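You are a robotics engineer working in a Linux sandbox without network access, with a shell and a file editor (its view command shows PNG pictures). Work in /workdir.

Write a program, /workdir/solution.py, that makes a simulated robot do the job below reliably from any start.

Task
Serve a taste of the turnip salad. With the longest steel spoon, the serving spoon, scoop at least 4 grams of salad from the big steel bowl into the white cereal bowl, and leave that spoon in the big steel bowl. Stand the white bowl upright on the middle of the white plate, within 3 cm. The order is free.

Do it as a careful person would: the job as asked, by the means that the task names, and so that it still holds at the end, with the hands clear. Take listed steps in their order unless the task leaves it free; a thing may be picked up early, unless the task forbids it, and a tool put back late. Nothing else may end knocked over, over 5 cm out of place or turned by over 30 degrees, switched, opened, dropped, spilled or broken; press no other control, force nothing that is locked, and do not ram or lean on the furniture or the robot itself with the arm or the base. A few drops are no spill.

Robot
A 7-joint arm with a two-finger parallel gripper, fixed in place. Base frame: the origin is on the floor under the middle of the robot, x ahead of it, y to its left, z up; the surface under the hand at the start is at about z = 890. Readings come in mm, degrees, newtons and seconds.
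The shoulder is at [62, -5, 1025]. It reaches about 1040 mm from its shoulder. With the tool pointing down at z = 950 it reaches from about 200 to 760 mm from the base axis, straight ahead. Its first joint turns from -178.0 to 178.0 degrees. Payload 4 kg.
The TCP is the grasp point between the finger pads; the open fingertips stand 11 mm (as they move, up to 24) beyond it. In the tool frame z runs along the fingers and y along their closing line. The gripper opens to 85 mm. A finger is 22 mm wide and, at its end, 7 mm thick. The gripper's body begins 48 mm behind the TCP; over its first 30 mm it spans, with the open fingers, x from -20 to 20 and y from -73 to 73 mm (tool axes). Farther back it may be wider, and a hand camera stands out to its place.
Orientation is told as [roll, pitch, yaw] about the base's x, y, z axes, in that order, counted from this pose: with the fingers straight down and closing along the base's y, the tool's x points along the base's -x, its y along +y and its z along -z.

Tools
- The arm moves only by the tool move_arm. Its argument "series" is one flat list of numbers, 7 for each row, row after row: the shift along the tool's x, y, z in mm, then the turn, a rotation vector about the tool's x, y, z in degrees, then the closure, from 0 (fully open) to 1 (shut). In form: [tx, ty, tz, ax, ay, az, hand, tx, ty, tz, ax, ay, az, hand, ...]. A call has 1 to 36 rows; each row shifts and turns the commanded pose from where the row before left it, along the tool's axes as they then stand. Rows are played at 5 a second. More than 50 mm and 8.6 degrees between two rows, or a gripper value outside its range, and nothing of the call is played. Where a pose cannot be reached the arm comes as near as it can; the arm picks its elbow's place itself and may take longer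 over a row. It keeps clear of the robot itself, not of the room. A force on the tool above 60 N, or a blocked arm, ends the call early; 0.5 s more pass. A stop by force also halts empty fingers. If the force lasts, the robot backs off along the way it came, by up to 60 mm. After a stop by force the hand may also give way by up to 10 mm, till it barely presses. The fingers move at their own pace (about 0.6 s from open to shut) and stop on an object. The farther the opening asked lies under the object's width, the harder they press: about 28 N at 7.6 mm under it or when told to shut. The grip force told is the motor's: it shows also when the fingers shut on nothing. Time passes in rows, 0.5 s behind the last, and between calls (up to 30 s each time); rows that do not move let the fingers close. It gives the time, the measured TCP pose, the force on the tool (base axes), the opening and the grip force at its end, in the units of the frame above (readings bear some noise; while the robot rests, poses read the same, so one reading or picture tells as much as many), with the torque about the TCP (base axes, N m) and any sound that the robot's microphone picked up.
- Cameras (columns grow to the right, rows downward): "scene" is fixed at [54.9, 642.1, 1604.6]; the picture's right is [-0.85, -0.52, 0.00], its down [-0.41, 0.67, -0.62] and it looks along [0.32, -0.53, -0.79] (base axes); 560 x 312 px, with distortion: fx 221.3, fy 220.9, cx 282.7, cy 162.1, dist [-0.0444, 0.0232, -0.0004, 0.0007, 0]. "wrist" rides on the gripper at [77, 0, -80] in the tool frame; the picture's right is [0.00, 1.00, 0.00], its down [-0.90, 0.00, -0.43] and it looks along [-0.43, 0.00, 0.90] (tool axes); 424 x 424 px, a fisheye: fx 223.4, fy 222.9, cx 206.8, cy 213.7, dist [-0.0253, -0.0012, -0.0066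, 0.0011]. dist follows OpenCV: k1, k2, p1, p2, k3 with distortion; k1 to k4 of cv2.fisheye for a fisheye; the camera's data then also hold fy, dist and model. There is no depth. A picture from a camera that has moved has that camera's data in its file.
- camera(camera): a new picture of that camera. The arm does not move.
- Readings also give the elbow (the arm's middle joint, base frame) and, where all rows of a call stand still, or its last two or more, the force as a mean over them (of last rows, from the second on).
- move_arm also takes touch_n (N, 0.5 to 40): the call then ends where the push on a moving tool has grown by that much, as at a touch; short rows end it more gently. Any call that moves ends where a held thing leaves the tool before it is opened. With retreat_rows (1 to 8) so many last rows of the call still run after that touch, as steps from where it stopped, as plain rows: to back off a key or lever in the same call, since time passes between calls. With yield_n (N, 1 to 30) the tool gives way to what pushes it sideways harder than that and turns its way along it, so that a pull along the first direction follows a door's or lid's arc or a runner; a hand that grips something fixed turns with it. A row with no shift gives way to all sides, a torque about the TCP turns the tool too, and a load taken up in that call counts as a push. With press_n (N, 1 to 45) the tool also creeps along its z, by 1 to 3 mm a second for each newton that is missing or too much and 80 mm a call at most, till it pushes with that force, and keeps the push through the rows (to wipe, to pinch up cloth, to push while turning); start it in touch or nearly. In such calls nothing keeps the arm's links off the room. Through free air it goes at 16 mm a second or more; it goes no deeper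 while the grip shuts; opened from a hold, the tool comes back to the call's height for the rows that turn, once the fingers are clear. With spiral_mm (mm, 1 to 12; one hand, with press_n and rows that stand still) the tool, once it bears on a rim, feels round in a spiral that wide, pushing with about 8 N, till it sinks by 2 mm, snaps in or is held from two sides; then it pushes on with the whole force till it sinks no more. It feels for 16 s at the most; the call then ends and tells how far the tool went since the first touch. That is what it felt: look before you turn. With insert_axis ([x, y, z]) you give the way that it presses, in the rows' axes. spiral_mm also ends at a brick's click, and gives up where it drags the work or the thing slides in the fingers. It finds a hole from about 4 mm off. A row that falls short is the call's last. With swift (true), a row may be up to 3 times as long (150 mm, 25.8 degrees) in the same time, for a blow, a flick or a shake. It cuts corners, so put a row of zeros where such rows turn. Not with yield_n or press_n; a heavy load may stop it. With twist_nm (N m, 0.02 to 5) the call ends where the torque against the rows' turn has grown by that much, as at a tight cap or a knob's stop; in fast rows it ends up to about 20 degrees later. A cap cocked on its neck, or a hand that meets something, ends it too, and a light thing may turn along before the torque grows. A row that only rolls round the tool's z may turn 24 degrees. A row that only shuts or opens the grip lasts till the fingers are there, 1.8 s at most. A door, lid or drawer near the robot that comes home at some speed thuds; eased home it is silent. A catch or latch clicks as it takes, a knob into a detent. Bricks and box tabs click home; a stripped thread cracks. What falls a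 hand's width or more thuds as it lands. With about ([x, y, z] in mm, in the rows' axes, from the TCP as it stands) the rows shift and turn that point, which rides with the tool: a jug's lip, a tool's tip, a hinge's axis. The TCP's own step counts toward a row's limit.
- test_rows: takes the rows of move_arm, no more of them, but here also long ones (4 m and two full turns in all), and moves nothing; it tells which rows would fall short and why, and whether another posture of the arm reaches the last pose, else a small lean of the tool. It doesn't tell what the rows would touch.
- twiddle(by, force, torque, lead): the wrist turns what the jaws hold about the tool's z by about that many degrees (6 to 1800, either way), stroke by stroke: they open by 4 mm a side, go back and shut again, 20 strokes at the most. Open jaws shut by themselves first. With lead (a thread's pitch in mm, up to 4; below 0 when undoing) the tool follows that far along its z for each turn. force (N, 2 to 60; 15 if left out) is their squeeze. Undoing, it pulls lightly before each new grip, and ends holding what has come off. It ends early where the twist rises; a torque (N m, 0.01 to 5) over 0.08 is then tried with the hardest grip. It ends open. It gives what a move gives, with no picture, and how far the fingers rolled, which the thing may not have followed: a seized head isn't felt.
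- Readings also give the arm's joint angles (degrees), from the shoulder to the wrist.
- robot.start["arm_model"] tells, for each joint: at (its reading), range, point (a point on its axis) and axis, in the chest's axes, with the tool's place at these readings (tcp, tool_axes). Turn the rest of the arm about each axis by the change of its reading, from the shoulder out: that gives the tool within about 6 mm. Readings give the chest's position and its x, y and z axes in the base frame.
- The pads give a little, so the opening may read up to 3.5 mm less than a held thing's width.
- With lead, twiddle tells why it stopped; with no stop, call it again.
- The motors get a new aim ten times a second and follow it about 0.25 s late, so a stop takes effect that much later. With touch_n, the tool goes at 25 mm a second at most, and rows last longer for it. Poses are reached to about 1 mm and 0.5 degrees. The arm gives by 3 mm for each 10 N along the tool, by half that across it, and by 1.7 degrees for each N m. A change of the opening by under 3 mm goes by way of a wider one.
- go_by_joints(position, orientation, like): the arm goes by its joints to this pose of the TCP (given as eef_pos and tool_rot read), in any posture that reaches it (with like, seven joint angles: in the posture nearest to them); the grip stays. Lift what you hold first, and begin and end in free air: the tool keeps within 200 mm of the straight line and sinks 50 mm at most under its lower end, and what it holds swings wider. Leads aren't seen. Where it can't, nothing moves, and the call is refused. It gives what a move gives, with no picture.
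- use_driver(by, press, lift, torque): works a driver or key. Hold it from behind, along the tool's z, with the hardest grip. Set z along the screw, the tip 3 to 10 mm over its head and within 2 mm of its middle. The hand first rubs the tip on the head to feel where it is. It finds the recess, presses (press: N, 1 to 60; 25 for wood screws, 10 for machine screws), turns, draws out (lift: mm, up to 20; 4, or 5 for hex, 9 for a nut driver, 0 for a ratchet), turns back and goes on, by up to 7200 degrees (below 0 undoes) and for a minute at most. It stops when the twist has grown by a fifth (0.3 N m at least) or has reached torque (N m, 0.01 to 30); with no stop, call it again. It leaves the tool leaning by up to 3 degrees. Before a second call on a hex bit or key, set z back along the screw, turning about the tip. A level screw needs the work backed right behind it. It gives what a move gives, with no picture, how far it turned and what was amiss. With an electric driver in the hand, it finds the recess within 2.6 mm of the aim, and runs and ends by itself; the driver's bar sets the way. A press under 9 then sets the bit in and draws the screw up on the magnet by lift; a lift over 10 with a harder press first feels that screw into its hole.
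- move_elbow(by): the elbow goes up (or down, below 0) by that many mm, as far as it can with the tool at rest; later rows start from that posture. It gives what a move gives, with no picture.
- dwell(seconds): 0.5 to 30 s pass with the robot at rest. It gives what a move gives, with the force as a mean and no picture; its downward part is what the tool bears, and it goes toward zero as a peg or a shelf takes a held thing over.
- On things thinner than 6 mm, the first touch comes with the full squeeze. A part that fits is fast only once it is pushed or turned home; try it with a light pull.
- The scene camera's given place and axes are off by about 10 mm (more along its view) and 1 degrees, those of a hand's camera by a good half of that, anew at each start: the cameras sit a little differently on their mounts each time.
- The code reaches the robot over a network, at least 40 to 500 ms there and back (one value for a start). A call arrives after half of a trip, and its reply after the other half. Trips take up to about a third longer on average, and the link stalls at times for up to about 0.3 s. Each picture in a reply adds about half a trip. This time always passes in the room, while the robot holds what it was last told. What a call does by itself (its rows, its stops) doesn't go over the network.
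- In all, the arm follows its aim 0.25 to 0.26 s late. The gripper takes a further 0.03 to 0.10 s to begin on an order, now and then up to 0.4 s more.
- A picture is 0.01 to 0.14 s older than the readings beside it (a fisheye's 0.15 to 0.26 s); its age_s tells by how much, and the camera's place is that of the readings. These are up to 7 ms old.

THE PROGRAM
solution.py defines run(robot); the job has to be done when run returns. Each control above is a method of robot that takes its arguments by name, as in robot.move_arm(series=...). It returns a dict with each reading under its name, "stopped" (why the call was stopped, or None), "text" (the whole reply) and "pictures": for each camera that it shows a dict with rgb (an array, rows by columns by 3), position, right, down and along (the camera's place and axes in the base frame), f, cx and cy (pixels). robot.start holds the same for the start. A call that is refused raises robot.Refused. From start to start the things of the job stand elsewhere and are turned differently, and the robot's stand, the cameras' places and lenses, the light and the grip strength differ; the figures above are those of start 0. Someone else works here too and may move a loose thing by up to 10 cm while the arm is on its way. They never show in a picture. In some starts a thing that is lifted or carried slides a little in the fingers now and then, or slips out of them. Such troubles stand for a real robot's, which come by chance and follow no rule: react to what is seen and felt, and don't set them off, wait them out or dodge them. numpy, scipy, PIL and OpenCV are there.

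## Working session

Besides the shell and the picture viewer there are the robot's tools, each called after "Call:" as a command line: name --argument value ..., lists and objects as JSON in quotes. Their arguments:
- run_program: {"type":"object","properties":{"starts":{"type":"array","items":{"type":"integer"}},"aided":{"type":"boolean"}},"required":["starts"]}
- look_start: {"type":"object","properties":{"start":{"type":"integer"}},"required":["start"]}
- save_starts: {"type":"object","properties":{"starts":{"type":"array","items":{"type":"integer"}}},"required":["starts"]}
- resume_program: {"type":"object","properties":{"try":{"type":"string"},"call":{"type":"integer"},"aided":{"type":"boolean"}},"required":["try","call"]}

Start 0 reads:
time_s: 0.0
eef_pos: [401.4, 223.5, 1206.9]
tool_rot: [0.0, 0.0, 0.1]
force: [0.1, 0.2, -0.1]
moment: [0.01, 0.02, 0.01]
opening: 85.2
gripper_force: 0.2
joint angles: [25.8, 14.9, -10.8, 59.7, 2.9, 105.5, 144.5]
elbow: [158.6, 41.1, 1432.8]
chest position: [0.1, 0.1, 1024.8]
chest axes: [[1.0, 0.0004, 0.0], [-0.0004, 1.0, 0.0], [0.0, 0.0, 1.0]]
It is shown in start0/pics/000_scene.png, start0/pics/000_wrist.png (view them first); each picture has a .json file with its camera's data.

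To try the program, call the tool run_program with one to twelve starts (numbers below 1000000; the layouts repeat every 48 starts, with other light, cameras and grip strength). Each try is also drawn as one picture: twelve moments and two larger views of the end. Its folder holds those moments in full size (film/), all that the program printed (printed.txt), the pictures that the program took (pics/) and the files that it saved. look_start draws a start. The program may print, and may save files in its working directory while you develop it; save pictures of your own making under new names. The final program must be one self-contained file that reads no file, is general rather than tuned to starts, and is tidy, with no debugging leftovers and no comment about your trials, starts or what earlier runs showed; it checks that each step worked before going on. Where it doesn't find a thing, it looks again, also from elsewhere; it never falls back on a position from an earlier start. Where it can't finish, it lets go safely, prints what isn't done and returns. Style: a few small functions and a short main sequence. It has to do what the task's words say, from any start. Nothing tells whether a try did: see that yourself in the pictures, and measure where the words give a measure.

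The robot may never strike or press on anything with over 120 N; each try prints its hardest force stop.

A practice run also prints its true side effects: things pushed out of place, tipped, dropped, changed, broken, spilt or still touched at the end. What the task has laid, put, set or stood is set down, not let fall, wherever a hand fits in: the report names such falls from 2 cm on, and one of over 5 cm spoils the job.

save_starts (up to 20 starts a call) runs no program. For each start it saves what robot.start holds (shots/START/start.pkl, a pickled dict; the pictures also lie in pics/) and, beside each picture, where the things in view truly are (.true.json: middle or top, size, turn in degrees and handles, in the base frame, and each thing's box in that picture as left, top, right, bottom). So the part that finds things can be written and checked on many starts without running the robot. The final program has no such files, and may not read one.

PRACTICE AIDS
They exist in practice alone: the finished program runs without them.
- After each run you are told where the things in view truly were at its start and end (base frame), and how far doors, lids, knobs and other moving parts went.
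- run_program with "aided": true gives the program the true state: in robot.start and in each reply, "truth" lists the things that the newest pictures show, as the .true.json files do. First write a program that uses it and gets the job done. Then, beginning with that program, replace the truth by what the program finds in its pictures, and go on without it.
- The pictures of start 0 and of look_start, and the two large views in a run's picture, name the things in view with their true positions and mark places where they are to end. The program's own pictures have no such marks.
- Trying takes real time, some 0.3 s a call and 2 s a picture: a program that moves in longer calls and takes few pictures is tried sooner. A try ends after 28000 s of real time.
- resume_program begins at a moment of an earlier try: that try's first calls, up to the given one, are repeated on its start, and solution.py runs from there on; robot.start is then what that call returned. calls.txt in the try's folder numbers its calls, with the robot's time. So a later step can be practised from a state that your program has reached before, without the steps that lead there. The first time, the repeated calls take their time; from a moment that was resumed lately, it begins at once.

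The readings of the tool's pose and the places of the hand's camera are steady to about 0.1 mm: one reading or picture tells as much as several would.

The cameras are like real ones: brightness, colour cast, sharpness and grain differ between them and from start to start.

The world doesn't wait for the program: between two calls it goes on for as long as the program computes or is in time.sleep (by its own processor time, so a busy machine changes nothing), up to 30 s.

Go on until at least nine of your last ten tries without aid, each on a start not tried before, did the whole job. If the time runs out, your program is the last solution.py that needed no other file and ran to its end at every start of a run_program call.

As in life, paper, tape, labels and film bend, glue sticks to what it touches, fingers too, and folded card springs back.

```bash
cd /workdir; ls -laR . | head -50; cat start0/pics/*.json; nproc; free -g; python3 -V; pip list 2>/dev/null
```

```text
.:
total 16
drwxr-xr-x  4 agent agent 4096 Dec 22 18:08 .
drwxr-xr-x 22 root  root  4096 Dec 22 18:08 ..
drwxr-xr-x  2 agent agent 4096 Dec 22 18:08 pics
drwxr-xr-x  3 agent agent 4096 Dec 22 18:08 start0

./pics:
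total 8
drwxr-xr-x 2 agent agent 4096 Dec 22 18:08 .
drwxr-xr-x 4 agent agent 4096 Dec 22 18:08 ..

./start0:
total 12
drwxr-xr-x 3 agent agent 4096 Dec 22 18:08 .
drwxr-xr-x 4 agent agent 4096 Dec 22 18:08 ..
drwxr-xr-x 2 agent agent 4096 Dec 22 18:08 pics

./start0/pics:
total 512
drwxr-xr-x 2 agent agent   4096 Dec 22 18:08 .
drwxr-xr-x 3 agent agent   4096 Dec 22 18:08 ..
-rw-r--r-- 1 agent agent    274 Jan  1  1970 000_scene.json
-rw-r--r-- 1 agent agent 247991 Jan  1  1970 000_scene.png
-rw-r--r-- 1 agent agent    271 Jan  1  1970 000_wrist.json
-rw-r--r-- 1 agent agent 257688 Jan  1  1970 000_wrist.png
{"position": [54.9, 642.1, 1604.6], "right": [-0.8521, -0.5233, 0.0], "down": [-0.4108, 0.6689, -0.6195], "along": [0.3242, -0.5279, -0.785], "f": 221.3, "cx": 282.7, "cy": 162.1, "fy": 220.9, "dist": [-0.0444, 0.0232, -0.0004, 0.0007, 0], "model": "radial", "age_s": 0.045}{"position": [324.4, 223.3, 1285.9], "right": [-0.0015, 1.0, 0.0007], "down": [0.9031, 0.0012, 0.4294], "along": [0.4294, 0.0013, -0.9031], "f": 223.4, "cx": 206.8, "cy": 213.7, "fy": 222.9, "dist": [-0.0253, -0.0012, -0.0066, 0.0011], "model": "fisheye", "age_s": 0.221}2
               total        used        free      shared  buff/cache   available
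Mem:               3           0           3           0           0           3
Swap:              0           0           0
Python 3.13.15
```

View /workdir/start0/pics/000_scene.png

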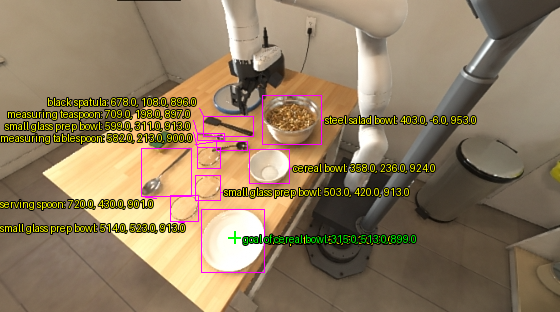

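View /workdir/start0/pics/000_wrist.png

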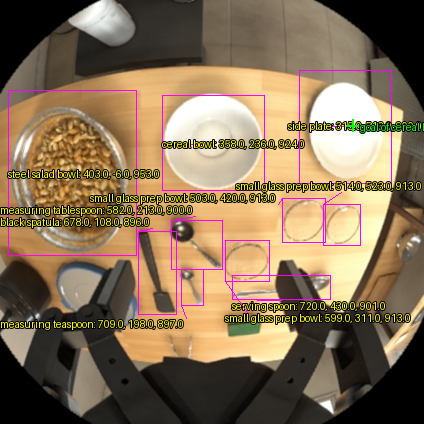

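Call:
save_starts --starts '[0,1,2,3,4,5,6,7,8,9,10,11,12,13,14,15,16,17,18,19]'

```text
shots/0: start.pkl, pics/000_scene.true.json, pics/000_wrist.true.json
shots/1: start.pkl, pics/000_scene.true.json, pics/000_wrist.true.json
shots/2: start.pkl, pics/000_scene.true.json, pics/000_wrist.true.json
shots/3: start.pkl, pics/000_scene.true.json, pics/000_wrist.true.json
shots/4: start.pkl, pics/000_scene.true.json, pics/000_wrist.true.json
shots/5: start.pkl, pics/000_scene.true.json, pics/000_wrist.true.json
shots/6: start.pkl, pics/000_scene.true.json, pics/000_wrist.true.json
shots/7: start.pkl, pics/000_scene.true.json, pics/000_wrist.true.json
shots/8: start.pkl, pics/000_scene.true.json, pics/000_wrist.true.json
shots/9: start.pkl, pics/000_scene.true.json, pics/000_wrist.true.json
shots/10: start.pkl, pics/000_scene.true.json, pics/000_wrist.true.json
shots/11: start.pkl, pics/000_scene.true.json, pics/000_wrist.true.json
shots/12: start.pkl, pics/000_scene.true.json, pics/000_wrist.true.json
shots/13: start.pkl, pics/000_scene.true.json, pics/000_wrist.true.json
shots/14: start.pkl, pics/000_scene.true.json, pics/000_wrist.true.json
shots/15: start.pkl, pics/000_scene.true.json, pics/000_wrist.true.json
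shots/16: start.pkl, pics/000_scene.true.json, pics/000_wrist.true.json
shots/17: start.pkl, pics/000_scene.true.json, pics/000_wrist.true.json
shots/18: start.pkl, pics/000_scene.true.json, pics/000_wrist.true.json
shots/19: start.pkl, pics/000_scene.true.json, pics/000_wrist.true.json
```

```bash
cd /workdir; python3 -c "
import numpy, scipy, cv2, PIL
print(numpy.__version__, scipy.__version__, cv2.__version__, PIL.__version__)
"; python3 -c "import matplotlib; print(matplotlib.__version__)"; python3 -c "import torch"; python3 -c "import sklearn"; python3 -c "import skimage"; which gcc g++ cc; python3 -c "help('modules')" 2>/dev/null | tail -80
```

```text
2.3.5 1.16.1 4.12.0 12.3.0
__future__          _string             fileinput           resource
__hello__           _strptime           fnmatch             rlcompleter
__phello__          _struct             fractions           robot_link
_abc                _suggestions        fsspec              runpy
_aix_support        _symtable           ftplib              sched
_android_support    _sysconfig          functools           scipy
_apple_support      _sysconfigdata__linux_x86_64-linux-gnu gc                  secrets
_ast                _testbuffer         genericpath         select
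_asyncio            _testcapi           getopt              selectors
_bisect             _testclinic         getpass             shelve
_blake2             _testclinic_limited gettext             shlex
_bz2                _testexternalinspection glfw                shutil
_codecs             _testimportmultiple glob                signal
_codecs_cn          _testinternalcapi   graphlib            site
_codecs_hk          _testlimitedcapi    grp                 smtplib
_codecs_iso2022     _testmultiphase     gzip                socket
_codecs_jp          _testsinglephase    hashlib             socketserver
_codecs_kr          _thread             heapq               sqlite3
_codecs_tw          _threading_local    hmac                sre_compile
_collections        _tokenize           html                sre_constants
_collections_abc    _tracemalloc        http                sre_parse
_colorize           _typing             idlelib             ssl
_compat_pickle      _uuid               imaplib             stat
_compression        _warnings           importlib           statistics
_contextvars        _weakref            importlib_resources string
_csv                _weakrefset         inspect             stringprep
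_ctypes             _xxtestfuzz         io                  struct
_ctypes_test        _zoneinfo           ipaddress           subprocess
_curses             abc                 itertools           symtable
_curses_panel       absl                json                sys
_datetime           antigravity         keyword             sysconfig
_dbm                argparse            linecache           syslog
_decimal            array               locale              tabnanny
_elementtree        ast                 logging             tarfile
_functools          asyncio             lzma                tempfile
_gdbm               atexit              mailbox             termios
_hashlib            base64              marshal             test
_heapq              bdb                 math                textwrap
_imp                binascii            mimetypes           this
_interpchannels     bisect              mmap                threading
_interpqueues       builtins            modulefinder        time
_interpreters       bz2                 mujoco              timeit
_io                 cProfile            multiprocessing     tkinter
_ios_support        calendar            netrc               token
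_json               cmath               ntpath              tokenize
_locale             cmd                 nturl2path          tomllib
_lsprof             code                numbers             trace
_lzma               codecs              numpy               traceback
_markupbase         codeop              opcode              tracemalloc
_md5                collections         operator            tty
_multibytecodec     colorsys            optparse            turtle
_multiprocessing    compileall          os                  turtledemo
_opcode             concurrent          pathlib             types
_opcode_metadata    configparser        pdb                 typing
_operator           contextlib          pickle              typing_extensions
_osx_support        contextvars         pickletools         unicodedata
_pickle             copy                pkgutil             unittest
_posixshmem         copyreg             platform            urllib
_posixsubprocess    csv                 plistlib            uuid
_py_abc             ctypes              poplib              venv
_pydatetime         curses              posix               warnings
_pydecimal          cv2                 posixpath           wave
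_pyio               dataclasses         pprint              weakref
_pylong             datetime            profile             webbrowser
_pyrepl             dbm                 pstats              wsgiref
_queue              decimal             pty                 xml
_random             difflib             pwd                 xmlrpc
_sha1               dis                 py_compile          xxlimited
_sha2               doctest             pyclbr              xxlimited_35
_sha3               email               pydoc               xxsubtype
_signal             encodings           pydoc_data          zipapp
_sitebuiltins       ensurepip           pyexpat             zipfile
_socket             enum                queue               zipimport
_sqlite3            errno               quopri              zipp
_sre                etils               random              zlib
_ssl                faulthandler        re                  zoneinfo

Enter any module name to get more help.  Or, type "modules spam" to search
for modules whose name or summary contain the string "spam".
Traceback (most recent call last):
  File "<string>", line 1, in <module>
    import matplotlib; print(matplotlib.__version__)
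    ^^^^^^^^^^^^^^^^^
ModuleNotFoundError: No module named 'matplotlib'
Traceback (most recent call last):
  File "<string>", line 1, in <module>
    import torch
ModuleNotFoundError: No module named 'torch'
Traceback (most recent call last):
  File "<string>", line 1, in <module>
    import sklearn
ModuleNotFoundError: No module named 'sklearn'
Traceback (most recent call last):
  File "<string>", line 1, in <module>
    import skimage
ModuleNotFoundError: No module named 'skimage'
which: no gcc in (/usr/local/sbin:/usr/local/bin:/usr/sbin:/usr/bin:/sbin:/bin)
which: no g++ in (/usr/local/sbin:/usr/local/bin:/usr/sbin:/usr/bin:/sbin:/bin)
which: no cc in (/usr/local/sbin:/usr/local/bin:/usr/sbin:/usr/bin:/sbin:/bin)
```

Call:
save_starts --starts '[20,21,22,23,24,25,26,27,28,29,30,31,32,33,34,35]'

```text
shots/20: start.pkl, pics/000_scene.true.json, pics/000_wrist.true.json
shots/21: start.pkl, pics/000_scene.true.json, pics/000_wrist.true.json
shots/22: start.pkl, pics/000_scene.true.json, pics/000_wrist.true.json
shots/23: start.pkl, pics/000_scene.true.json, pics/000_wrist.true.json
shots/24: start.pkl, pics/000_scene.true.json, pics/000_wrist.true.json
shots/25: start.pkl, pics/000_scene.true.json, pics/000_wrist.true.json
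shots/26: start.pkl, pics/000_scene.true.json, pics/000_wrist.true.json
shots/27: start.pkl, pics/000_scene.true.json, pics/000_wrist.true.json
shots/28: start.pkl, pics/000_scene.true.json, pics/000_wrist.true.json
shots/29: start.pkl, pics/000_scene.true.json, pics/000_wrist.true.json
shots/30: start.pkl, pics/000_scene.true.json, pics/000_wrist.true.json
shots/31: start.pkl, pics/000_scene.true.json, pics/000_wrist.true.json
shots/32: start.pkl, pics/000_scene.true.json, pics/000_wrist.true.json
shots/33: start.pkl, pics/000_scene.true.json, pics/000_wrist.true.json
shots/34: start.pkl, pics/000_scene.true.json, pics/000_wrist.true.json
shots/35: start.pkl, pics/000_scene.true.json, pics/000_wrist.true.json
```

```bash
cd /workdir; ls shots/0 shots/0/pics; cat shots/0/pics/000_scene.true.json; echo; cat shots/0/pics/000_wrist.true.json; echo; python3 -c "
import pickle, pprint
d=pickle.load(open('shots/0/start.pkl','rb'))
for k,v in d.items():
    if k=='pictures':
        for c,p in v.items():
            print(c,{a:(b if a!='rgb' else b.shape) for a,b in p.items()})
    else: print(k,':',v)
"
```

```text
shots/0:
pics
start.pkl

shots/0/pics:
000_scene.json
000_scene.png
000_scene.true.json
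000_wrist.json
000_wrist.png
000_wrist.true.json
{"time_s": 0.0, "things": [{"name": "serving spoon", "centre": [720.0, 430.0, 901.0], "size": [268.0, 57.0, 21.0], "yaw": 98.0, "tilt": 0, "foot_top_z": [890.0, 912.0], "handles": [[725.0, 393.0, 900.0]], "box": [141, 148, 191, 196]}, {"name": "steel salad bowl", "centre": [403.0, -6.0, 953.0], "size": [244.0, 242.0, 126.0], "yaw": 177.0, "tilt": 0, "foot_top_z": [890.0, 1016.0], "box": [262, 95, 321, 144]}, {"name": "cereal bowl", "centre": [358.0, 236.0, 924.0], "size": [150.0, 148.0, 68.0], "yaw": 58.0, "tilt": 0, "foot_top_z": [890.0, 958.0], "box": [249, 149, 289, 183]}, {"name": "side plate", "centre": [315.0, 513.0, 900.0], "size": [200.0, 197.0, 20.0], "yaw": 105.0, "tilt": 0, "foot_top_z": [890.0, 910.0], "box": [201, 209, 264, 272]}, {"name": "measuring tablespoon", "centre": [582.0, 213.0, 900.0], "size": [154.0, 46.0, 22.0], "yaw": 38.0, "tilt": 0, "foot_top_z": [889.0, 911.0], "handles": [[606.0, 232.0, 901.0]], "box": [216, 141, 247, 150]}, {"name": "small glass prep bowl", "centre": [599.0, 311.0, 913.0], "size": [91.0, 87.0, 47.0], "yaw": 170.0, "tilt": 0, "foot_top_z": [890.0, 937.0], "box": [197, 147, 220, 168]}, {"name": "small glass prep bowl", "centre": [503.0, 420.0, 913.0], "size": [91.0, 87.0, 47.0], "yaw": 90.0, "tilt": 0, "foot_top_z": [890.0, 937.0], "box": [195, 175, 220, 200]}, {"name": "measuring teaspoon", "centre": [709.0, 198.0, 897.0], "size": [133.0, 30.0, 15.0], "yaw": 15.0, "tilt": 0, "foot_top_z": [890.0, 905.0], "handles": [[730.0, 204.0, 897.0]], "box": [197, 133, 224, 140]}, {"name": "black spatula", "centre": [678.0, 108.0, 896.0], "size": [262.0, 52.0, 12.0], "yaw": 6.0, "tilt": 0, "foot_top_z": [890.0, 902.0], "handles": [[618.0, 101.0, 896.0]], "box": [203, 116, 253, 136]}, {"name":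 "small glass prep bowl", "centre": [514.0, 523.0, 913.0], "size": [91.0, 87.0, 47.0], "yaw": 130.0, "tilt": 0, "foot_top_z": [890.0, 937.0], "box": [170, 195, 198, 221]}]}
{"time_s": 0.0, "things": [{"name": "serving spoon", "centre": [720.0, 430.0, 901.0], "size": [268.0, 57.0, 21.0], "yaw": 98.0, "tilt": 0, "foot_top_z": [890.0, 912.0], "handles": [[725.0, 393.0, 900.0]], "box": [232, 275, 330, 299]}, {"name": "steel salad bowl", "centre": [403.0, -6.0, 953.0], "size": [244.0, 242.0, 126.0], "yaw": 177.0, "tilt": 0, "foot_top_z": [890.0, 1016.0], "box": [8, 90, 136, 255]}, {"name": "cereal bowl", "centre": [358.0, 236.0, 924.0], "size": [150.0, 148.0, 68.0], "yaw": 58.0, "tilt": 0, "foot_top_z": [890.0, 958.0], "box": [162, 95, 264, 190]}, {"name": "side plate", "centre": [315.0, 513.0, 900.0], "size": [200.0, 197.0, 20.0], "yaw": 105.0, "tilt": 0, "foot_top_z": [890.0, 910.0], "box": [299, 70, 391, 183]}, {"name": "measuring tablespoon", "centre": [582.0, 213.0, 900.0], "size": [154.0, 46.0, 22.0], "yaw": 38.0, "tilt": 0, "foot_top_z": [889.0, 911.0], "handles": [[606.0, 232.0, 901.0]], "box": [171, 220, 222, 269]}, {"name": "small glass prep bowl", "centre": [599.0, 311.0, 913.0], "size": [91.0, 87.0, 47.0], "yaw": 170.0, "tilt": 0, "foot_top_z": [890.0, 937.0], "box": [225, 240, 269, 281]}, {"name": "small glass prep bowl", "centre": [503.0, 420.0, 913.0], "size": [91.0, 87.0, 47.0], "yaw": 90.0, "tilt": 0, "foot_top_z": [890.0, 937.0], "box": [282, 198, 325, 242]}, {"name": "measuring teaspoon", "centre": [709.0, 198.0, 897.0], "size": [133.0, 30.0, 15.0], "yaw": 15.0, "tilt": 0, "foot_top_z": [890.0, 905.0], "handles": [[730.0, 204.0, 897.0]], "box": [181, 269, 203, 305]}, {"name": "black spatula", "centre": [678.0, 108.0, 896.0], "size": [262.0, 52.0, 12.0], "yaw":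 6.0, "tilt": 0, "foot_top_z": [890.0, 902.0], "handles": [[618.0, 101.0, 896.0]], "box": [138, 231, 176, 314]}, {"name": "small glass prep bowl", "centre": [514.0, 523.0, 913.0], "size": [91.0, 87.0, 47.0], "yaw": 130.0, "tilt": 0, "foot_top_z": [890.0, 937.0], "box": [323, 204, 360, 245]}]}
stopped : None
text : time_s: 0.0
eef_pos: [401.4, 223.5, 1206.9]
tool_rot: [0.0, 0.0, 0.1]
force: [0.1, 0.2, -0.1]
moment: [0.01, 0.02, 0.01]
opening: 85.2
gripper_force: 0.2
joint angles: [25.8, 14.9, -10.8, 59.7, 2.9, 105.5, 144.5]
elbow: [158.6, 41.1, 1432.8]
chest position: [0.1, 0.1, 1024.8]
chest axes: [[1.0, 0.0004, 0.0], [-0.0004, 1.0, 0.0], [0.0, 0.0, 1.0]]
time_s : 0.0
eef_pos : [401.4, 223.5, 1206.9]
tool_rot : [0.0, 0.0, 0.1]
force : [0.1, 0.2, -0.1]
moment : [0.01, 0.02, 0.01]
opening : 85.2
gripper_force : 0.2
joint angles : [25.8, 14.9, -10.8, 59.7, 2.9, 105.5, 144.5]
elbow : [158.6, 41.1, 1432.8]
chest position : [0.1, 0.1, 1024.8]
chest axes : [[1.0, 0.0004, 0.0], [-0.0004, 1.0, 0.0], [0.0, 0.0, 1.0]]
scene {'position': array([  54.9,  642.1, 1604.6]), 'right': array([-0.8521, -0.5233,  0.    ]), 'down': array([-0.4108,  0.6689, -0.6195]), 'along': array([ 0.3242, -0.5279, -0.785 ]), 'f': 221.3, 'cx': 282.7, 'cy': 162.1, 'fy': 220.9, 'dist': array([-0.0444,  0.0232, -0.0004,  0.0007,  0.    ]), 'model': 'radial', 'age_s': 0.045, 'rgb': (312, 560, 3)}
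wrist {'position': array([ 324.4,  223.3, 1285.9]), 'right': array([-1.5e-03,  1.0e+00,  7.0e-04]), 'down': array([0.9031, 0.0012, 0.4294]), 'along': array([ 0.4294,  0.0013, -0.9031]), 'f': 223.4, 'cx': 206.8, 'cy': 213.7, 'fy': 222.9, 'dist': array([-0.0253, -0.0012, -0.0066,  0.0011]), 'model': 'fisheye', 'age_s': 0.221, 'rgb': (424, 424, 3)}
arm_model : {'at': [25.82, 14.94, -10.84, 59.74, 2.86, 105.54, 144.51], 'range': [[-175.0, 175.0], [-126.0, 126.0], [-175.0, 175.0], [2.0, 145.0], [-175.0, 175.0], [-117.0, 117.0], [-175.0, 175.0]], 'point': [[60.0, 0.0, -128.4], [62.3, -4.8, 0.0], [113.9, 13.0, 203.3], [159.0, 41.8, 406.8], [318.6, 163.6, 463.1], [401.6, 223.1, 491.5], [401.5, 223.3, 324.0]], 'axis': [[0.0, 0.0, 1.0], [-0.4355, 0.9002, 0.0], [-0.2321, -0.1123, -0.9662], [-0.5913, 0.805, 0.0485], [-0.784, -0.5598, -0.2682], [-0.5812, 0.8138, 0.0005], [0.0, -0.0006, 1.0]], 'slides': [False, False, False, False, False, False, False], 'tcp': [401.5, 223.4, 182.0], 'tool_axes': [[-1.0, -0.0008, 0.0], [-0.0008, 1.0, 0.0006], [0.0, 0.0006, -1.0]]}
```

```bash
cd /workdir; mkdir -p dev/out; cat > dev/common.py <<'E'
import pickle, json, numpy as np, cv2, glob, os
def load(s):
    d=pickle.load(open(f'/workdir/shots/{s}/start.pkl','rb'))
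    t={}
    for c in ('scene','wrist'):
        t[c]=json.load(open(f'/workdir/shots/{s}/pics/000_{c}.true.json'))['things']
    return d,t
def bgr(p): return cv2.cvtColor(p['rgb'],cv2.COLOR_RGB2BGR)
def grid(ims,n):
    h=max(i.shape[0] for i in ims); w=max(i.shape[1] for i in ims)
    ims=[cv2.copyMakeBorder(i if i.ndim==3 else cv2.cvtColor(i,cv2.COLOR_GRAY2BGR),0,h-i.shape[0],0,w-i.shape[1],0) for i in ims]
    while len(ims)%n: ims.append(np.zeros_like(ims[0]))
    return np.vstack([np.hstack(ims[i:i+n]) for i in range(0,len(ims),n)])
E
cd dev; python3 -c "
from common import *
for k in range(3):
    ims=[]
    for s in range(k*12,k*12+12):
        d,t=load(s); im=bgr(d['pictures']['scene']); cv2.putText(im,str(s),(5,25),0,0.8,(0,0,255),2); ims.append(im)
    cv2.imwrite(f'out/scene{k}.png',grid(ims,3))
    ims=[]
    for s in range(k*12,k*12+12):
        d,t=load(s); im=bgr(d['pictures']['wrist']); cv2.putText(im,str(s),(5,25),0,0.8,(0,0,255),2); ims.append(im)
    cv2.imwrite(f'out/wrist{k}.png',grid(ims,4))
for s in range(36):
    d,t=load(s)
    print(s,d['eef_pos'],d['tool_rot'],d['joint angles'],d['chest position'],d['pictures']['scene']['position'])
    th={x['name']:x for x in t['wrist']+t['scene']}
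    for n in ['serving spoon','steel salad bowl','cereal bowl','side plate']:
        x=th.get(n)
        print('    ',n,x and (x['centre'],x['size'],x['yaw'],x['foot_top_z'],x.get('handles')))
    print('    ',[k for k in th if k not in ['serving spoon','steel salad bowl','cereal bowl','side plate']])
"
```

```text
0 [401.4, 223.5, 1206.9] [0.0, 0.0, 0.1] [25.8, 14.9, -10.8, 59.7, 2.9, 105.5, 144.5] [0.1, 0.1, 1024.8] [  54.9  642.1 1604.6]
     serving spoon ([720.0, 430.0, 901.0], [268.0, 57.0, 21.0], 98.0, [890.0, 912.0], [[725.0, 393.0, 900.0]])
     steel salad bowl ([403.0, -6.0, 953.0], [244.0, 242.0, 126.0], 177.0, [890.0, 1016.0], None)
     cereal bowl ([358.0, 236.0, 924.0], [150.0, 148.0, 68.0], 58.0, [890.0, 958.0], None)
     side plate ([315.0, 513.0, 900.0], [200.0, 197.0, 20.0], 105.0, [890.0, 910.0], None)
     ['measuring tablespoon', 'small glass prep bowl', 'measuring teaspoon', 'black spatula']
1 [421.8, 182.8, 1207.0] [0.2, -0.1, 0.1] [6.7, 16.3, -30.8, 59.9, 8.5, 105.7, 146.0] [0.1, 0.1, 1024.9] [ 220.5  495.9 1603. ]
     serving spoon ([653.0, 568.0, 901.0], [268.0, 57.0, 21.0], -102.0, [890.0, 912.0], [[660.0, 605.0, 900.0]])
     steel salad bowl ([318.0, 10.0, 953.0], [244.0, 242.0, 126.0], -154.0, [890.0, 1016.0], None)
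     cereal bowl ([272.0, 330.0, 924.0], [150.0, 148.0, 68.0], -161.0, [890.0, 958.0], None)
     side plate ([263.0, 618.0, 900.0], [200.0, 197.0, 20.0], 18.0, [890.0, 910.0], None)
     ['measuring tablespoon', 'small glass prep bowl', 'black spatula', 'measuring teaspoon']
2 [355.2, 123.7, 1229.9] [0.0, 0.0, 0.1] [20.1, 2.8, -2.6, 69.7, 0.1, 107.4, 157.4] [-0.1, 0.0, 1024.7] [  59.7  502.3 1606.1]
     serving spoon ([700.0, 486.0, 901.0], [268.0, 57.0, 21.0], 167.0, [890.0, 912.0], [[736.0, 478.0, 900.0]])
     steel salad bowl ([368.0, 28.0, 953.0], [244.0, 242.0, 126.0], 90.0, [890.0, 1016.0], None)
     cereal bowl ([243.0, 269.0, 924.0], [150.0, 148.0, 68.0], 28.0, [890.0, 958.0], None)
     side plate ([257.0, 559.0, 900.0], [200.0, 197.0, 20.0], -168.0, [890.0, 910.0], None)
     ['measuring tablespoon', 'small glass prep bowl', 'black spatula', 'measuring teaspoon']
3 [174.1, 333.5, 1205.8] [0.0, 0.0, 0.0] [71.5, 6.3, 0.6, 70.4, -0.1, 103.3, 109.2] [0.2, -0.1, 1025.0] [ 221.4  644.3 1603.5]
     serving spoon ([657.0, 544.0, 901.0], [268.0, 57.0, 21.0], -117.0, [890.0, 912.0], [[674.0, 578.0, 900.0]])
     steel salad bowl ([368.0, 28.0, 953.0], [244.0, 242.0, 126.0], 90.0, [890.0, 1016.0], None)
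     cereal bowl ([283.0, 287.0, 924.0], [150.0, 148.0, 68.0], -39.0, [890.0, 958.0], None)
     side plate ([265.0, 584.0, 900.0], [200.0, 197.0, 20.0], -108.0, [890.0, 910.0], None)
     ['small glass prep bowl']
4 [159.9, 340.4, 1244.8] [0.0, 0.0, 0.1] [71.9, 8.4, -1.9, 60.4, 0.3, 111.1, 106.4] [-0.1, 0.1, 1024.9] [ 396.1  645.7 1603.6]
     serving spoon ([750.0, 521.0, 901.0], [268.0, 57.0, 21.0], -149.0, [890.0, 912.0], [[782.0, 541.0, 900.0]])
     steel salad bowl ([336.0, 6.0, 953.0], [244.0, 242.0, 126.0], -92.0, [890.0, 1016.0], None)
     cereal bowl ([316.0, 256.0, 924.0], [150.0, 148.0, 68.0], -171.0, [890.0, 958.0], None)
     side plate ([265.0, 592.0, 900.0], [200.0, 197.0, 20.0], 95.0, [890.0, 910.0], None)
     []
5 [357.4, 118.1, 1205.8] [0.0, -0.1, -0.1] [15.4, 1.9, -6.4, 75.2, 0.3, 102.8, 158.2] [0.1, 0.1, 1025.0] [  53.9  492.2 1445.2]
     serving spoon ([636.0, 503.0, 901.0], [268.0, 57.0, 21.0], -122.0, [890.0, 912.0], [[655.0, 535.0, 900.0]])
     steel salad bowl ([368.0, 28.0, 953.0], [244.0, 242.0, 126.0], 90.0, [890.0, 1016.0], None)
     cereal bowl ([340.0, 255.0, 924.0], [150.0, 148.0, 68.0], 5.0, [890.0, 958.0], None)
     side plate ([263.0, 495.0, 900.0], [200.0, 197.0, 20.0], 72.0, [890.0, 910.0], None)
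     ['measuring tablespoon', 'small glass prep bowl', 'black spatula', 'measuring teaspoon']
6 [358.7, 113.2, 1206.8] [0.0, 0.0, 0.0] [20.0, 1.8, -0.5, 75.1, 0.0, 103.0, 159.5] [-0.0, 0.1, 1024.8] [ 222.7  644.  1603.9]
     serving spoon ([669.0, 565.0, 901.0], [268.0, 57.0, 21.0], -75.0, [890.0, 912.0], [[659.0, 601.0, 900.0]])
     steel salad bowl ([302.0, -6.0, 953.0], [244.0, 242.0, 126.0], -140.0, [890.0, 1016.0], None)
     cereal bowl ([246.0, 330.0, 924.0], [150.0, 148.0, 68.0], 177.0, [890.0, 958.0], None)
     side plate ([260.0, 636.0, 900.0], [200.0, 197.0, 20.0], 75.0, [890.0, 910.0], None)
     ['measuring tablespoon', 'black spatula', 'small glass prep bowl', 'measuring teaspoon']
7 [371.1, -61.5, 1228.1] [0.0, 0.0, 0.0] [13.1, 1.8, 26.1, 71.4, -0.8, 107.1, -167.3] [-0.1, 0.0, 1024.7] [  55.3  495.  1444.3]
     serving spoon ([698.0, 524.0, 901.0], [268.0, 57.0, 21.0], -78.0, [890.0, 912.0], [[690.0, 561.0, 900.0]])
     steel salad bowl ([368.0, 28.0, 953.0], [244.0, 242.0, 126.0], 90.0, [890.0, 1016.0], None)
     cereal bowl ([275.0, 281.0, 924.0], [150.0, 148.0, 68.0], 45.0, [890.0, 958.0], None)
     side plate ([279.0, 623.0, 900.0], [200.0, 197.0, 20.0], -92.0, [890.0, 910.0], None)
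     ['measuring tablespoon']
8 [288.7, 241.4, 1237.6] [0.0, 0.0, 0.0] [47.6, 4.8, 1.5, 66.1, -0.1, 109.1, 133.8] [0.1, -0.0, 1024.7] [  59.2  645.1 1446.6]
     serving spoon ([661.0, 548.0, 901.0], [268.0, 57.0, 21.0], -61.0, [890.0, 912.0], [[642.0, 581.0, 900.0]])
     steel salad bowl ([368.0, 28.0, 953.0], [244.0, 242.0, 126.0], 90.0, [890.0, 1016.0], None)
     cereal bowl ([320.0, 270.0, 924.0], [150.0, 148.0, 68.0], 90.0, [890.0, 958.0], None)
     side plate ([251.0, 496.0, 900.0], [200.0, 197.0, 20.0], -91.0, [890.0, 910.0], None)
     ['small glass prep bowl', 'measuring tablespoon']
9 [378.4, 253.7, 1205.8] [0.0, 0.0, 0.1] [36.6, 14.3, -2.5, 60.4, 0.6, 105.2, 141.2] [-0.0, 0.1, 1024.8] [  57.5  498.2 1604.5]
     serving spoon ([685.0, 458.0, 901.0], [268.0, 57.0, 21.0], 100.0, [890.0, 912.0], [[692.0, 421.0, 900.0]])
     steel salad bowl ([368.0, 28.0, 953.0], [244.0, 242.0, 126.0], 90.0, [890.0, 1016.0], None)
     cereal bowl ([264.0, 274.0, 924.0], [150.0, 148.0, 68.0], 26.0, [890.0, 958.0], None)
     side plate ([290.0, 540.0, 900.0], [200.0, 197.0, 20.0], 90.0, [890.0, 910.0], None)
     ['measuring tablespoon', 'small glass prep bowl', 'measuring teaspoon', 'black spatula']
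10 [376.1, -15.7, 1205.8] [0.0, -0.1, 0.0] [104.9, -23.0, 72.9, 77.4, 23.1, 108.2, 154.3] [0.1, 0.1, 1024.7] [  61.4  650.  1607.6]
     serving spoon ([746.0, 479.0, 901.0], [268.0, 57.0, 21.0], 177.0, [890.0, 912.0], [[783.0, 478.0, 900.0]])
     steel salad bowl ([368.0, 28.0, 953.0], [244.0, 242.0, 126.0], 90.0, [890.0, 1016.0], None)
     cereal bowl ([310.0, 270.0, 924.0], [150.0, 148.0, 68.0], -179.0, [890.0, 958.0], None)
     side plate ([277.0, 474.0, 900.0], [200.0, 197.0, 20.0], 5.0, [890.0, 910.0], None)
     ['measuring tablespoon', 'black spatula']
11 [144.5, 347.4, 1205.7] [0.0, 0.0, 0.0] [77.8, 7.0, 2.1, 69.6, -0.3, 103.4, 104.2] [-0.1, 0.1, 1024.7] [ 399.7  642.5 1444.4]
     serving spoon ([723.0, 519.0, 901.0], [268.0, 57.0, 21.0], -79.0, [890.0, 912.0], [[716.0, 556.0, 900.0]])
     steel salad bowl ([418.0, 28.0, 953.0], [244.0, 242.0, 126.0], 90.0, [890.0, 1016.0], None)
     cereal bowl ([320.0, 270.0, 924.0], [150.0, 148.0, 68.0], 53.0, [890.0, 958.0], None)
     side plate ([309.0, 553.0, 900.0], [200.0, 197.0, 20.0], 2.0, [890.0, 910.0], None)
     []
12 [212.9, 310.2, 1205.9] [0.0, 0.0, 0.1] [67.4, 5.3, 4.5, 71.5, -0.4, 103.2, 117.0] [-0.1, 0.0, 1024.6] [ 214.8 -490.6 1605.8]
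     serving spoon ([720.0, 430.0, 901.0], [268.0, 57.0, 21.0], 98.0, [890.0, 912.0], [[725.0, 393.0, 900.0]])
     steel salad bowl ([418.0, 28.0, 953.0], [244.0, 242.0, 126.0], 90.0, [890.0, 1016.0], None)
     cereal bowl ([353.0, 248.0, 924.0], [150.0, 148.0, 68.0], -3.0, [890.0, 958.0], None)
     side plate ([318.0, 625.0, 900.0], [200.0, 197.0, 20.0], 180.0, [890.0, 910.0], None)
     ['small glass prep bowl']
13 [99.0, 362.7, 1205.9] [0.0, -0.1, 0.1] [88.0, 8.0, 5.3, 68.5, -0.7, 103.6, 97.2] [0.0, -0.1, 1024.8] [ 220.7  644.9 1603.3]
     serving spoon ([668.0, 580.0, 901.0], [268.0, 57.0, 21.0], -80.0, [890.0, 912.0], [[661.0, 617.0, 900.0]])
     steel salad bowl ([368.0, 78.0, 953.0], [244.0, 242.0, 126.0], 90.0, [890.0, 1016.0], None)
     cereal bowl ([271.0, 344.0, 924.0], [150.0, 148.0, 68.0], -178.0, [890.0, 958.0], None)
     side plate ([261.0, 677.0, 900.0], [200.0, 197.0, 20.0], -83.0, [890.0, 910.0], None)
     []
14 [373.2, 50.6, 1207.2] [0.0, -0.1, 0.0] [-57.4, 12.8, -84.9, 74.0, 13.2, 104.4, 156.0] [0.1, -0.1, 1024.7] [ 229.  -641.7 1447.7]
     serving spoon ([670.0, 430.0, 901.0], [268.0, 57.0, 21.0], 98.0, [890.0, 912.0], [[675.0, 393.0, 900.0]])
     steel salad bowl ([333.0, -47.0, 953.0], [244.0, 242.0, 126.0], 11.0, [890.0, 1016.0], None)
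     cereal bowl ([295.0, 284.0, 924.0], [150.0, 148.0, 68.0], -16.0, [890.0, 958.0], None)
     side plate ([268.0, 566.0, 900.0], [200.0, 197.0, 20.0], -7.0, [890.0, 910.0], None)
     ['measuring tablespoon', 'black spatula', 'small glass prep bowl', 'measuring teaspoon']
15 [225.3, 301.3, 1233.9] [0.0, 0.0, 0.0] [61.3, 6.2, 0.3, 65.2, 0.0, 108.6, 119.0] [0.0, -0.0, 1025.0] [ 404.2  494.2 1604.2]
     serving spoon ([607.0, 519.0, 901.0], [268.0, 57.0, 21.0], -90.0, [890.0, 912.0], [[607.0, 556.0, 900.0]])
     steel salad bowl ([368.0, 28.0, 953.0], [244.0, 242.0, 126.0], 90.0, [890.0, 1016.0], None)
     cereal bowl ([268.0, 268.0, 924.0], [150.0, 148.0, 68.0], 90.0, [890.0, 958.0], None)
     side plate ([290.0, 540.0, 900.0], [200.0, 197.0, 20.0], 90.0, [890.0, 910.0], None)
     ['small glass prep bowl']
16 [127.0, 354.3, 1205.7] [0.0, 0.0, 0.0] [81.6, 7.4, 3.1, 69.1, -0.4, 103.5, 101.4] [0.0, 0.1, 1024.8] [ 222.6 -486.9 1450.5]
     serving spoon ([734.0, 505.0, 901.0], [268.0, 57.0, 21.0], -180.0, [890.0, 912.0], [[771.0, 505.0, 900.0]])
     steel salad bowl ([368.0, 28.0, 953.0], [244.0, 242.0, 126.0], 90.0, [890.0, 1016.0], None)
     cereal bowl ([251.0, 263.0, 924.0], [150.0, 148.0, 68.0], -64.0, [890.0, 958.0], None)
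     side plate ([290.0, 540.0, 900.0], [200.0, 197.0, 20.0], 90.0, [890.0, 910.0], None)
     ['small glass prep bowl']
17 [409.7, 208.4, 1206.7] [0.0, 0.0, 0.0] [21.0, 15.1, -14.5, 59.8, 3.9, 105.6, 146.0] [0.2, -0.1, 1024.8] [  54.4  641.1 1445.1]
     serving spoon ([670.0, 480.0, 901.0], [268.0, 57.0, 21.0], 98.0, [890.0, 912.0], [[675.0, 443.0, 900.0]])
     steel salad bowl ([312.0, 20.0, 953.0], [244.0, 242.0, 126.0], 98.0, [890.0, 1016.0], None)
     cereal bowl ([287.0, 292.0, 924.0], [150.0, 148.0, 68.0], -89.0, [890.0, 958.0], None)
     side plate ([268.0, 545.0, 900.0], [200.0, 197.0, 20.0], 8.0, [890.0, 910.0], None)
     ['measuring tablespoon', 'small glass prep bowl', 'black spatula', 'measuring teaspoon']
18 [365.3, 88.7, 1206.1] [0.0, 0.0, 0.0] [114.6, -11.2, 83.1, 77.2, 11.5, 103.9, 151.2] [-0.1, 0.0, 1024.9] [  60.7  646.8 1447.4]
     serving spoon ([688.0, 506.0, 901.0], [268.0, 57.0, 21.0], 1.0, [890.0, 912.0], [[650.0, 506.0, 900.0]])
     steel salad bowl ([368.0, 28.0, 953.0], [244.0, 242.0, 126.0], 90.0, [890.0, 1016.0], None)
     cereal bowl ([312.0, 249.0, 924.0], [150.0, 148.0, 68.0], 80.0, [890.0, 958.0], None)
     side plate ([270.0, 484.0, 900.0], [200.0, 197.0, 20.0], 6.0, [890.0, 910.0], None)
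     ['measuring tablespoon', 'black spatula', 'small glass prep bowl', 'measuring teaspoon']
19 [71.9, 369.1, 1207.0] [0.0, 0.0, 0.0] [89.0, 8.7, 1.4, 67.3, -0.2, 103.9, 92.4] [0.0, -0.0, 1024.9] [ 219.1  498.3 1601.5]
     serving spoon ([670.0, 480.0, 901.0], [268.0, 57.0, 21.0], 98.0, [890.0, 912.0], [[675.0, 443.0, 900.0]])
     steel salad bowl ([349.0, -6.0, 953.0], [244.0, 242.0, 126.0], 178.0, [890.0, 1016.0], None)
     cereal bowl ([282.0, 309.0, 924.0], [150.0, 148.0, 68.0], -30.0, [890.0, 958.0], None)
     side plate ([290.0, 590.0, 900.0], [200.0, 197.0, 20.0], 90.0, [890.0, 910.0], None)
     []
20 [74.3, 368.7, 1206.1] [0.0, 0.0, 0.1] [87.4, 8.7, -0.1, 67.6, 0.0, 103.7, 92.5] [0.1, -0.0, 1024.7] [  58.4  648.9 1604. ]
     serving spoon ([670.0, 480.0, 901.0], [268.0, 57.0, 21.0], 98.0, [890.0, 912.0], [[675.0, 443.0, 900.0]])
     steel salad bowl ([368.0, 78.0, 953.0], [244.0, 242.0, 126.0], 90.0, [890.0, 1016.0], None)
     cereal bowl ([248.0, 315.0, 924.0], [150.0, 148.0, 68.0], 120.0, [890.0, 958.0], None)
     side plate ([290.0, 590.0, 900.0], [200.0, 197.0, 20.0], 90.0, [890.0, 910.0], None)
     []
21 [376.4, 1.0, 1205.9] [0.0, 0.0, 0.0] [115.5, -31.3, 65.6, 77.3, 31.0, 113.4, 139.9] [-0.1, 0.1, 1025.0] [  57.2  644.1 1605.7]
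     serving spoon ([700.0, 547.0, 901.0], [268.0, 57.0, 21.0], -160.0, [890.0, 912.0], [[735.0, 560.0, 900.0]])
     steel salad bowl ([368.0, 78.0, 953.0], [244.0, 242.0, 126.0], 90.0, [890.0, 1016.0], None)
     cereal bowl ([275.0, 309.0, 924.0], [150.0, 148.0, 68.0], -158.0, [890.0, 958.0], None)
     side plate ([251.0, 544.0, 900.0], [200.0, 197.0, 20.0], 174.0, [890.0, 910.0], None)
     ['measuring tablespoon', 'black spatula']
22 [372.3, 52.2, 1205.8] [0.0, 0.0, 0.0] [112.1, -16.9, 78.0, 77.4, 17.2, 105.5, 150.1] [-0.2, -0.1, 1024.7] [ 402.9  641.2 1445.6]
     serving spoon ([527.0, 569.0, 901.0], [268.0, 57.0, 21.0], 52.0, [890.0, 912.0], [[504.0, 540.0, 900.0]])
     steel salad bowl ([594.0, -3.0, 953.0], [244.0, 242.0, 126.0], 135.0, [890.0, 1016.0], None)
     cereal bowl ([389.0, 134.0, 924.0], [150.0, 148.0, 68.0], 135.0, [890.0, 958.0], None)
     side plate ([97.0, 359.0, 900.0], [200.0, 197.0, 20.0], -129.0, [890.0, 910.0], None)
     ['measuring tablespoon', 'small glass prep bowl']
23 [164.5, 338.3, 1239.9] [0.0, 0.0, 0.0] [72.6, 8.0, 0.1, 61.9, 0.0, 110.1, 107.5] [-0.0, 0.0, 1024.7] [ 222.7  644.1 1602.8]
     serving spoon ([670.0, 430.0, 901.0], [268.0, 57.0, 21.0], 98.0, [890.0, 912.0], [[675.0, 393.0, 900.0]])
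     steel salad bowl ([368.0, 28.0, 953.0], [244.0, 242.0, 126.0], 90.0, [890.0, 1016.0], None)
     cereal bowl ([266.0, 288.0, 924.0], [150.0, 148.0, 68.0], 102.0, [890.0, 958.0], None)
     side plate ([290.0, 540.0, 900.0], [200.0, 197.0, 20.0], 90.0, [890.0, 910.0], None)
     ['small glass prep bowl']
24 [274.9, 256.6, 1226.9] [0.0, 0.0, 0.0] [52.2, 4.6, 2.7, 68.3, -0.2, 107.1, 130.4] [0.1, 0.1, 1024.7] [  55.4  496.2 1603.9]
     serving spoon ([662.0, 552.0, 901.0], [268.0, 57.0, 21.0], -97.0, [890.0, 912.0], [[666.0, 589.0, 900.0]])
     steel salad bowl ([339.0, -71.0, 953.0], [244.0, 242.0, 126.0], -97.0, [890.0, 1016.0], None)
     cereal bowl ([280.0, 282.0, 924.0], [150.0, 148.0, 68.0], 96.0, [890.0, 958.0], None)
     side plate ([290.0, 540.0, 900.0], [200.0, 197.0, 20.0], 90.0, [890.0, 910.0], None)
     ['small glass prep bowl', 'measuring tablespoon']
25 [151.8, 343.8, 1236.5] [0.1, 0.0, 0.1] [75.6, 8.1, 1.0, 62.5, -0.1, 109.4, 105.4] [-0.2, -0.3, 1024.7] [ 397.8  646.8 1603. ]
     serving spoon ([796.0, 512.0, 901.0], [268.0, 57.0, 21.0], -171.0, [890.0, 912.0], [[833.0, 518.0, 900.0]])
     steel salad bowl ([368.0, 28.0, 953.0], [244.0, 242.0, 126.0], 90.0, [890.0, 1016.0], None)
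     cereal bowl ([288.0, 276.0, 924.0], [150.0, 148.0, 68.0], 97.0, [890.0, 958.0], None)
     side plate ([290.0, 540.0, 900.0], [200.0, 197.0, 20.0], 90.0, [890.0, 910.0], None)
     ['small glass prep bowl']
26 [362.7, 100.0, 1206.8] [0.0, 0.0, 0.0] [17.9, 1.7, -0.2, 75.3, 0.0, 103.0, 162.0] [-0.2, 0.0, 1024.7] [  58.   645.7 1605.4]
     serving spoon ([690.0, 448.0, 901.0], [268.0, 57.0, 21.0], 176.0, [890.0, 912.0], [[727.0, 446.0, 900.0]])
     steel salad bowl ([302.0, -33.0, 953.0], [244.0, 242.0, 126.0], -85.0, [890.0, 1016.0], None)
     cereal bowl ([244.0, 216.0, 924.0], [150.0, 148.0, 68.0], 120.0, [890.0, 958.0], None)
     side plate ([290.0, 490.0, 900.0], [200.0, 197.0, 20.0], 90.0, [890.0, 910.0], None)
     ['measuring tablespoon', 'small glass prep bowl', 'black spatula', 'measuring teaspoon']
27 [162.3, 339.4, 1205.7] [0.0, 0.0, 0.0] [73.7, 6.6, 0.8, 70.0, -0.1, 103.3, 107.1] [-0.1, -0.0, 1024.8] [ 222.   495.5 1443.2]
     serving spoon ([767.0, 506.0, 901.0], [268.0, 57.0, 21.0], -157.0, [890.0, 912.0], [[801.0, 521.0, 900.0]])
     steel salad bowl ([368.0, 28.0, 953.0], [244.0, 242.0, 126.0], 90.0, [890.0, 1016.0], None)
     cereal bowl ([320.0, 270.0, 924.0], [150.0, 148.0, 68.0], 90.0, [890.0, 958.0], None)
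     side plate ([263.0, 490.0, 900.0], [200.0, 197.0, 20.0], 82.0, [890.0, 910.0], None)
     ['small glass prep bowl']
28 [207.7, 313.5, 1205.9] [0.0, 0.0, 0.0] [65.1, 5.5, 0.7, 71.3, -0.1, 103.2, 115.6] [0.1, 0.0, 1024.8] [ 401.7  644.5 1602.6]
     serving spoon ([670.0, 380.0, 901.0], [268.0, 57.0, 21.0], 98.0, [890.0, 912.0], [[675.0, 343.0, 900.0]])
     steel salad bowl ([368.0, -22.0, 953.0], [244.0, 242.0, 126.0], 90.0, [890.0, 1016.0], None)
     cereal bowl ([320.0, 220.0, 924.0], [150.0, 148.0, 68.0], 90.0, [890.0, 958.0], None)
     side plate ([258.0, 495.0, 900.0], [200.0, 197.0, 20.0], 88.0, [890.0, 910.0], None)
     ['small glass prep bowl']
29 [197.2, 320.5, 1228.3] [0.0, 0.0, 0.1] [68.6, 6.6, 2.4, 65.8, -0.3, 107.6, 113.8] [-0.1, 0.0, 1024.6] [ 404.8  496.2 1603.7]
     serving spoon ([729.0, 498.0, 901.0], [268.0, 57.0, 21.0], -27.0, [890.0, 912.0], [[695.0, 515.0, 900.0]])
     steel salad bowl ([397.0, -19.0, 953.0], [244.0, 242.0, 126.0], -83.0, [890.0, 1016.0], None)
     cereal bowl ([370.0, 270.0, 924.0], [150.0, 148.0, 68.0], 90.0, [890.0, 958.0], None)
     side plate ([303.0, 475.0, 900.0], [200.0, 197.0, 20.0], 88.0, [890.0, 910.0], None)
     []
30 [121.7, 356.0, 1205.9] [0.0, 0.0, 0.0] [81.4, 7.5, 1.8, 68.9, -0.2, 103.5, 100.3] [-0.1, -0.0, 1024.8] [ 216.4  640.4 1603.7]
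     serving spoon ([794.0, 450.0, 901.0], [268.0, 57.0, 21.0], 176.0, [890.0, 912.0], [[831.0, 448.0, 900.0]])
     steel salad bowl ([368.0, -22.0, 953.0], [244.0, 242.0, 126.0], 90.0, [890.0, 1016.0], None)
     cereal bowl ([286.0, 225.0, 924.0], [150.0, 148.0, 68.0], -30.0, [890.0, 958.0], None)
     side plate ([256.0, 464.0, 900.0], [200.0, 197.0, 20.0], -84.0, [890.0, 910.0], None)
     ['small glass prep bowl']
31 [364.4, 92.4, 1205.6] [0.1, 0.0, -0.1] [14.0, 1.7, -2.7, 75.5, 0.0, 102.8, 163.2] [0.3, -0.0, 1024.9] [ 217.5  497.3 1602.9]
     serving spoon ([774.0, 442.0, 901.0], [268.0, 57.0, 21.0], -156.0, [890.0, 912.0], [[808.0, 457.0, 900.0]])
     steel salad bowl ([418.0, -22.0, 953.0], [244.0, 242.0, 126.0], 90.0, [890.0, 1016.0], None)
     cereal bowl ([341.0, 219.0, 924.0], [150.0, 148.0, 68.0], 136.0, [890.0, 958.0], None)
     side plate ([317.0, 520.0, 900.0], [200.0, 197.0, 20.0], -166.0, [890.0, 910.0], None)
     ['measuring tablespoon', 'small glass prep bowl', 'black spatula']
32 [372.9, -50.7, 1207.0] [0.0, 0.0, 0.0] [7.0, 1.0, 17.0, 76.0, -0.3, 103.0, -170.0] [-0.1, -0.0, 1024.8] [ 224.   498.7 1442. ]
     serving spoon ([670.0, 480.0, 901.0], [268.0, 57.0, 21.0], 98.0, [890.0, 912.0], [[675.0, 443.0, 900.0]])
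     steel salad bowl ([317.0, -13.0, 953.0], [244.0, 242.0, 126.0], 83.0, [890.0, 1016.0], None)
     cereal bowl ([265.0, 321.0, 924.0], [150.0, 148.0, 68.0], 147.0, [890.0, 958.0], None)
     side plate ([247.0, 539.0, 900.0], [200.0, 197.0, 20.0], -2.0, [890.0, 910.0], None)
     []
33 [202.4, 317.4, 1205.7] [0.0, 0.0, 0.0] [67.8, 5.6, 2.6, 71.2, -0.3, 103.2, 114.7] [0.2, -0.0, 1024.7] [ 397.5  496.8 1602.9]
     serving spoon ([647.0, 496.0, 901.0], [268.0, 57.0, 21.0], -81.0, [890.0, 912.0], [[641.0, 533.0, 900.0]])
     steel salad bowl ([368.0, -22.0, 953.0], [244.0, 242.0, 126.0], 90.0, [890.0, 1016.0], None)
     cereal bowl ([263.0, 234.0, 924.0], [150.0, 148.0, 68.0], 141.0, [890.0, 958.0], None)
     side plate ([274.0, 550.0, 900.0], [200.0, 197.0, 20.0], -5.0, [890.0, 910.0], None)
     ['small glass prep bowl']
34 [361.6, 105.0, 1205.8] [0.0, 0.0, 0.0] [126.2, -21.1, 75.4, 77.0, 21.4, 107.3, 134.9] [0.1, 0.0, 1025.0] [  57.8  494.3 1444.9]
     serving spoon ([670.0, 380.0, 901.0], [268.0, 57.0, 21.0], 98.0, [890.0, 912.0], [[675.0, 343.0, 900.0]])
     steel salad bowl ([368.0, -22.0, 953.0], [244.0, 242.0, 126.0], 90.0, [890.0, 1016.0], None)
     cereal bowl ([279.0, 208.0, 924.0], [150.0, 148.0, 68.0], -5.0, [890.0, 958.0], None)
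     side plate ([290.0, 490.0, 900.0], [200.0, 197.0, 20.0], 90.0, [890.0, 910.0], None)
     ['measuring tablespoon', 'small glass prep bowl', 'black spatula', 'measuring teaspoon']
35 [369.4, 70.4, 1206.0] [0.0, 0.0, 0.0] [114.6, -15.7, 79.2, 77.3, 16.0, 105.1, 148.5] [0.1, 0.1, 1024.9] [  60.1  649.8 1606.3]
     serving spoon ([716.0, 457.0, 901.0], [268.0, 57.0, 21.0], 85.0, [890.0, 912.0], [[713.0, 420.0, 900.0]])
     steel salad bowl ([368.0, 28.0, 953.0], [244.0, 242.0, 126.0], 90.0, [890.0, 1016.0], None)
     cereal bowl ([275.0, 263.0, 924.0], [150.0, 148.0, 68.0], -91.0, [890.0, 958.0], None)
     side plate ([261.0, 601.0, 900.0], [200.0, 197.0, 20.0], -75.0, [890.0, 910.0], None)
     ['measuring tablespoon', 'black spatula', 'small glass prep bowl', 'measuring teaspoon']
```

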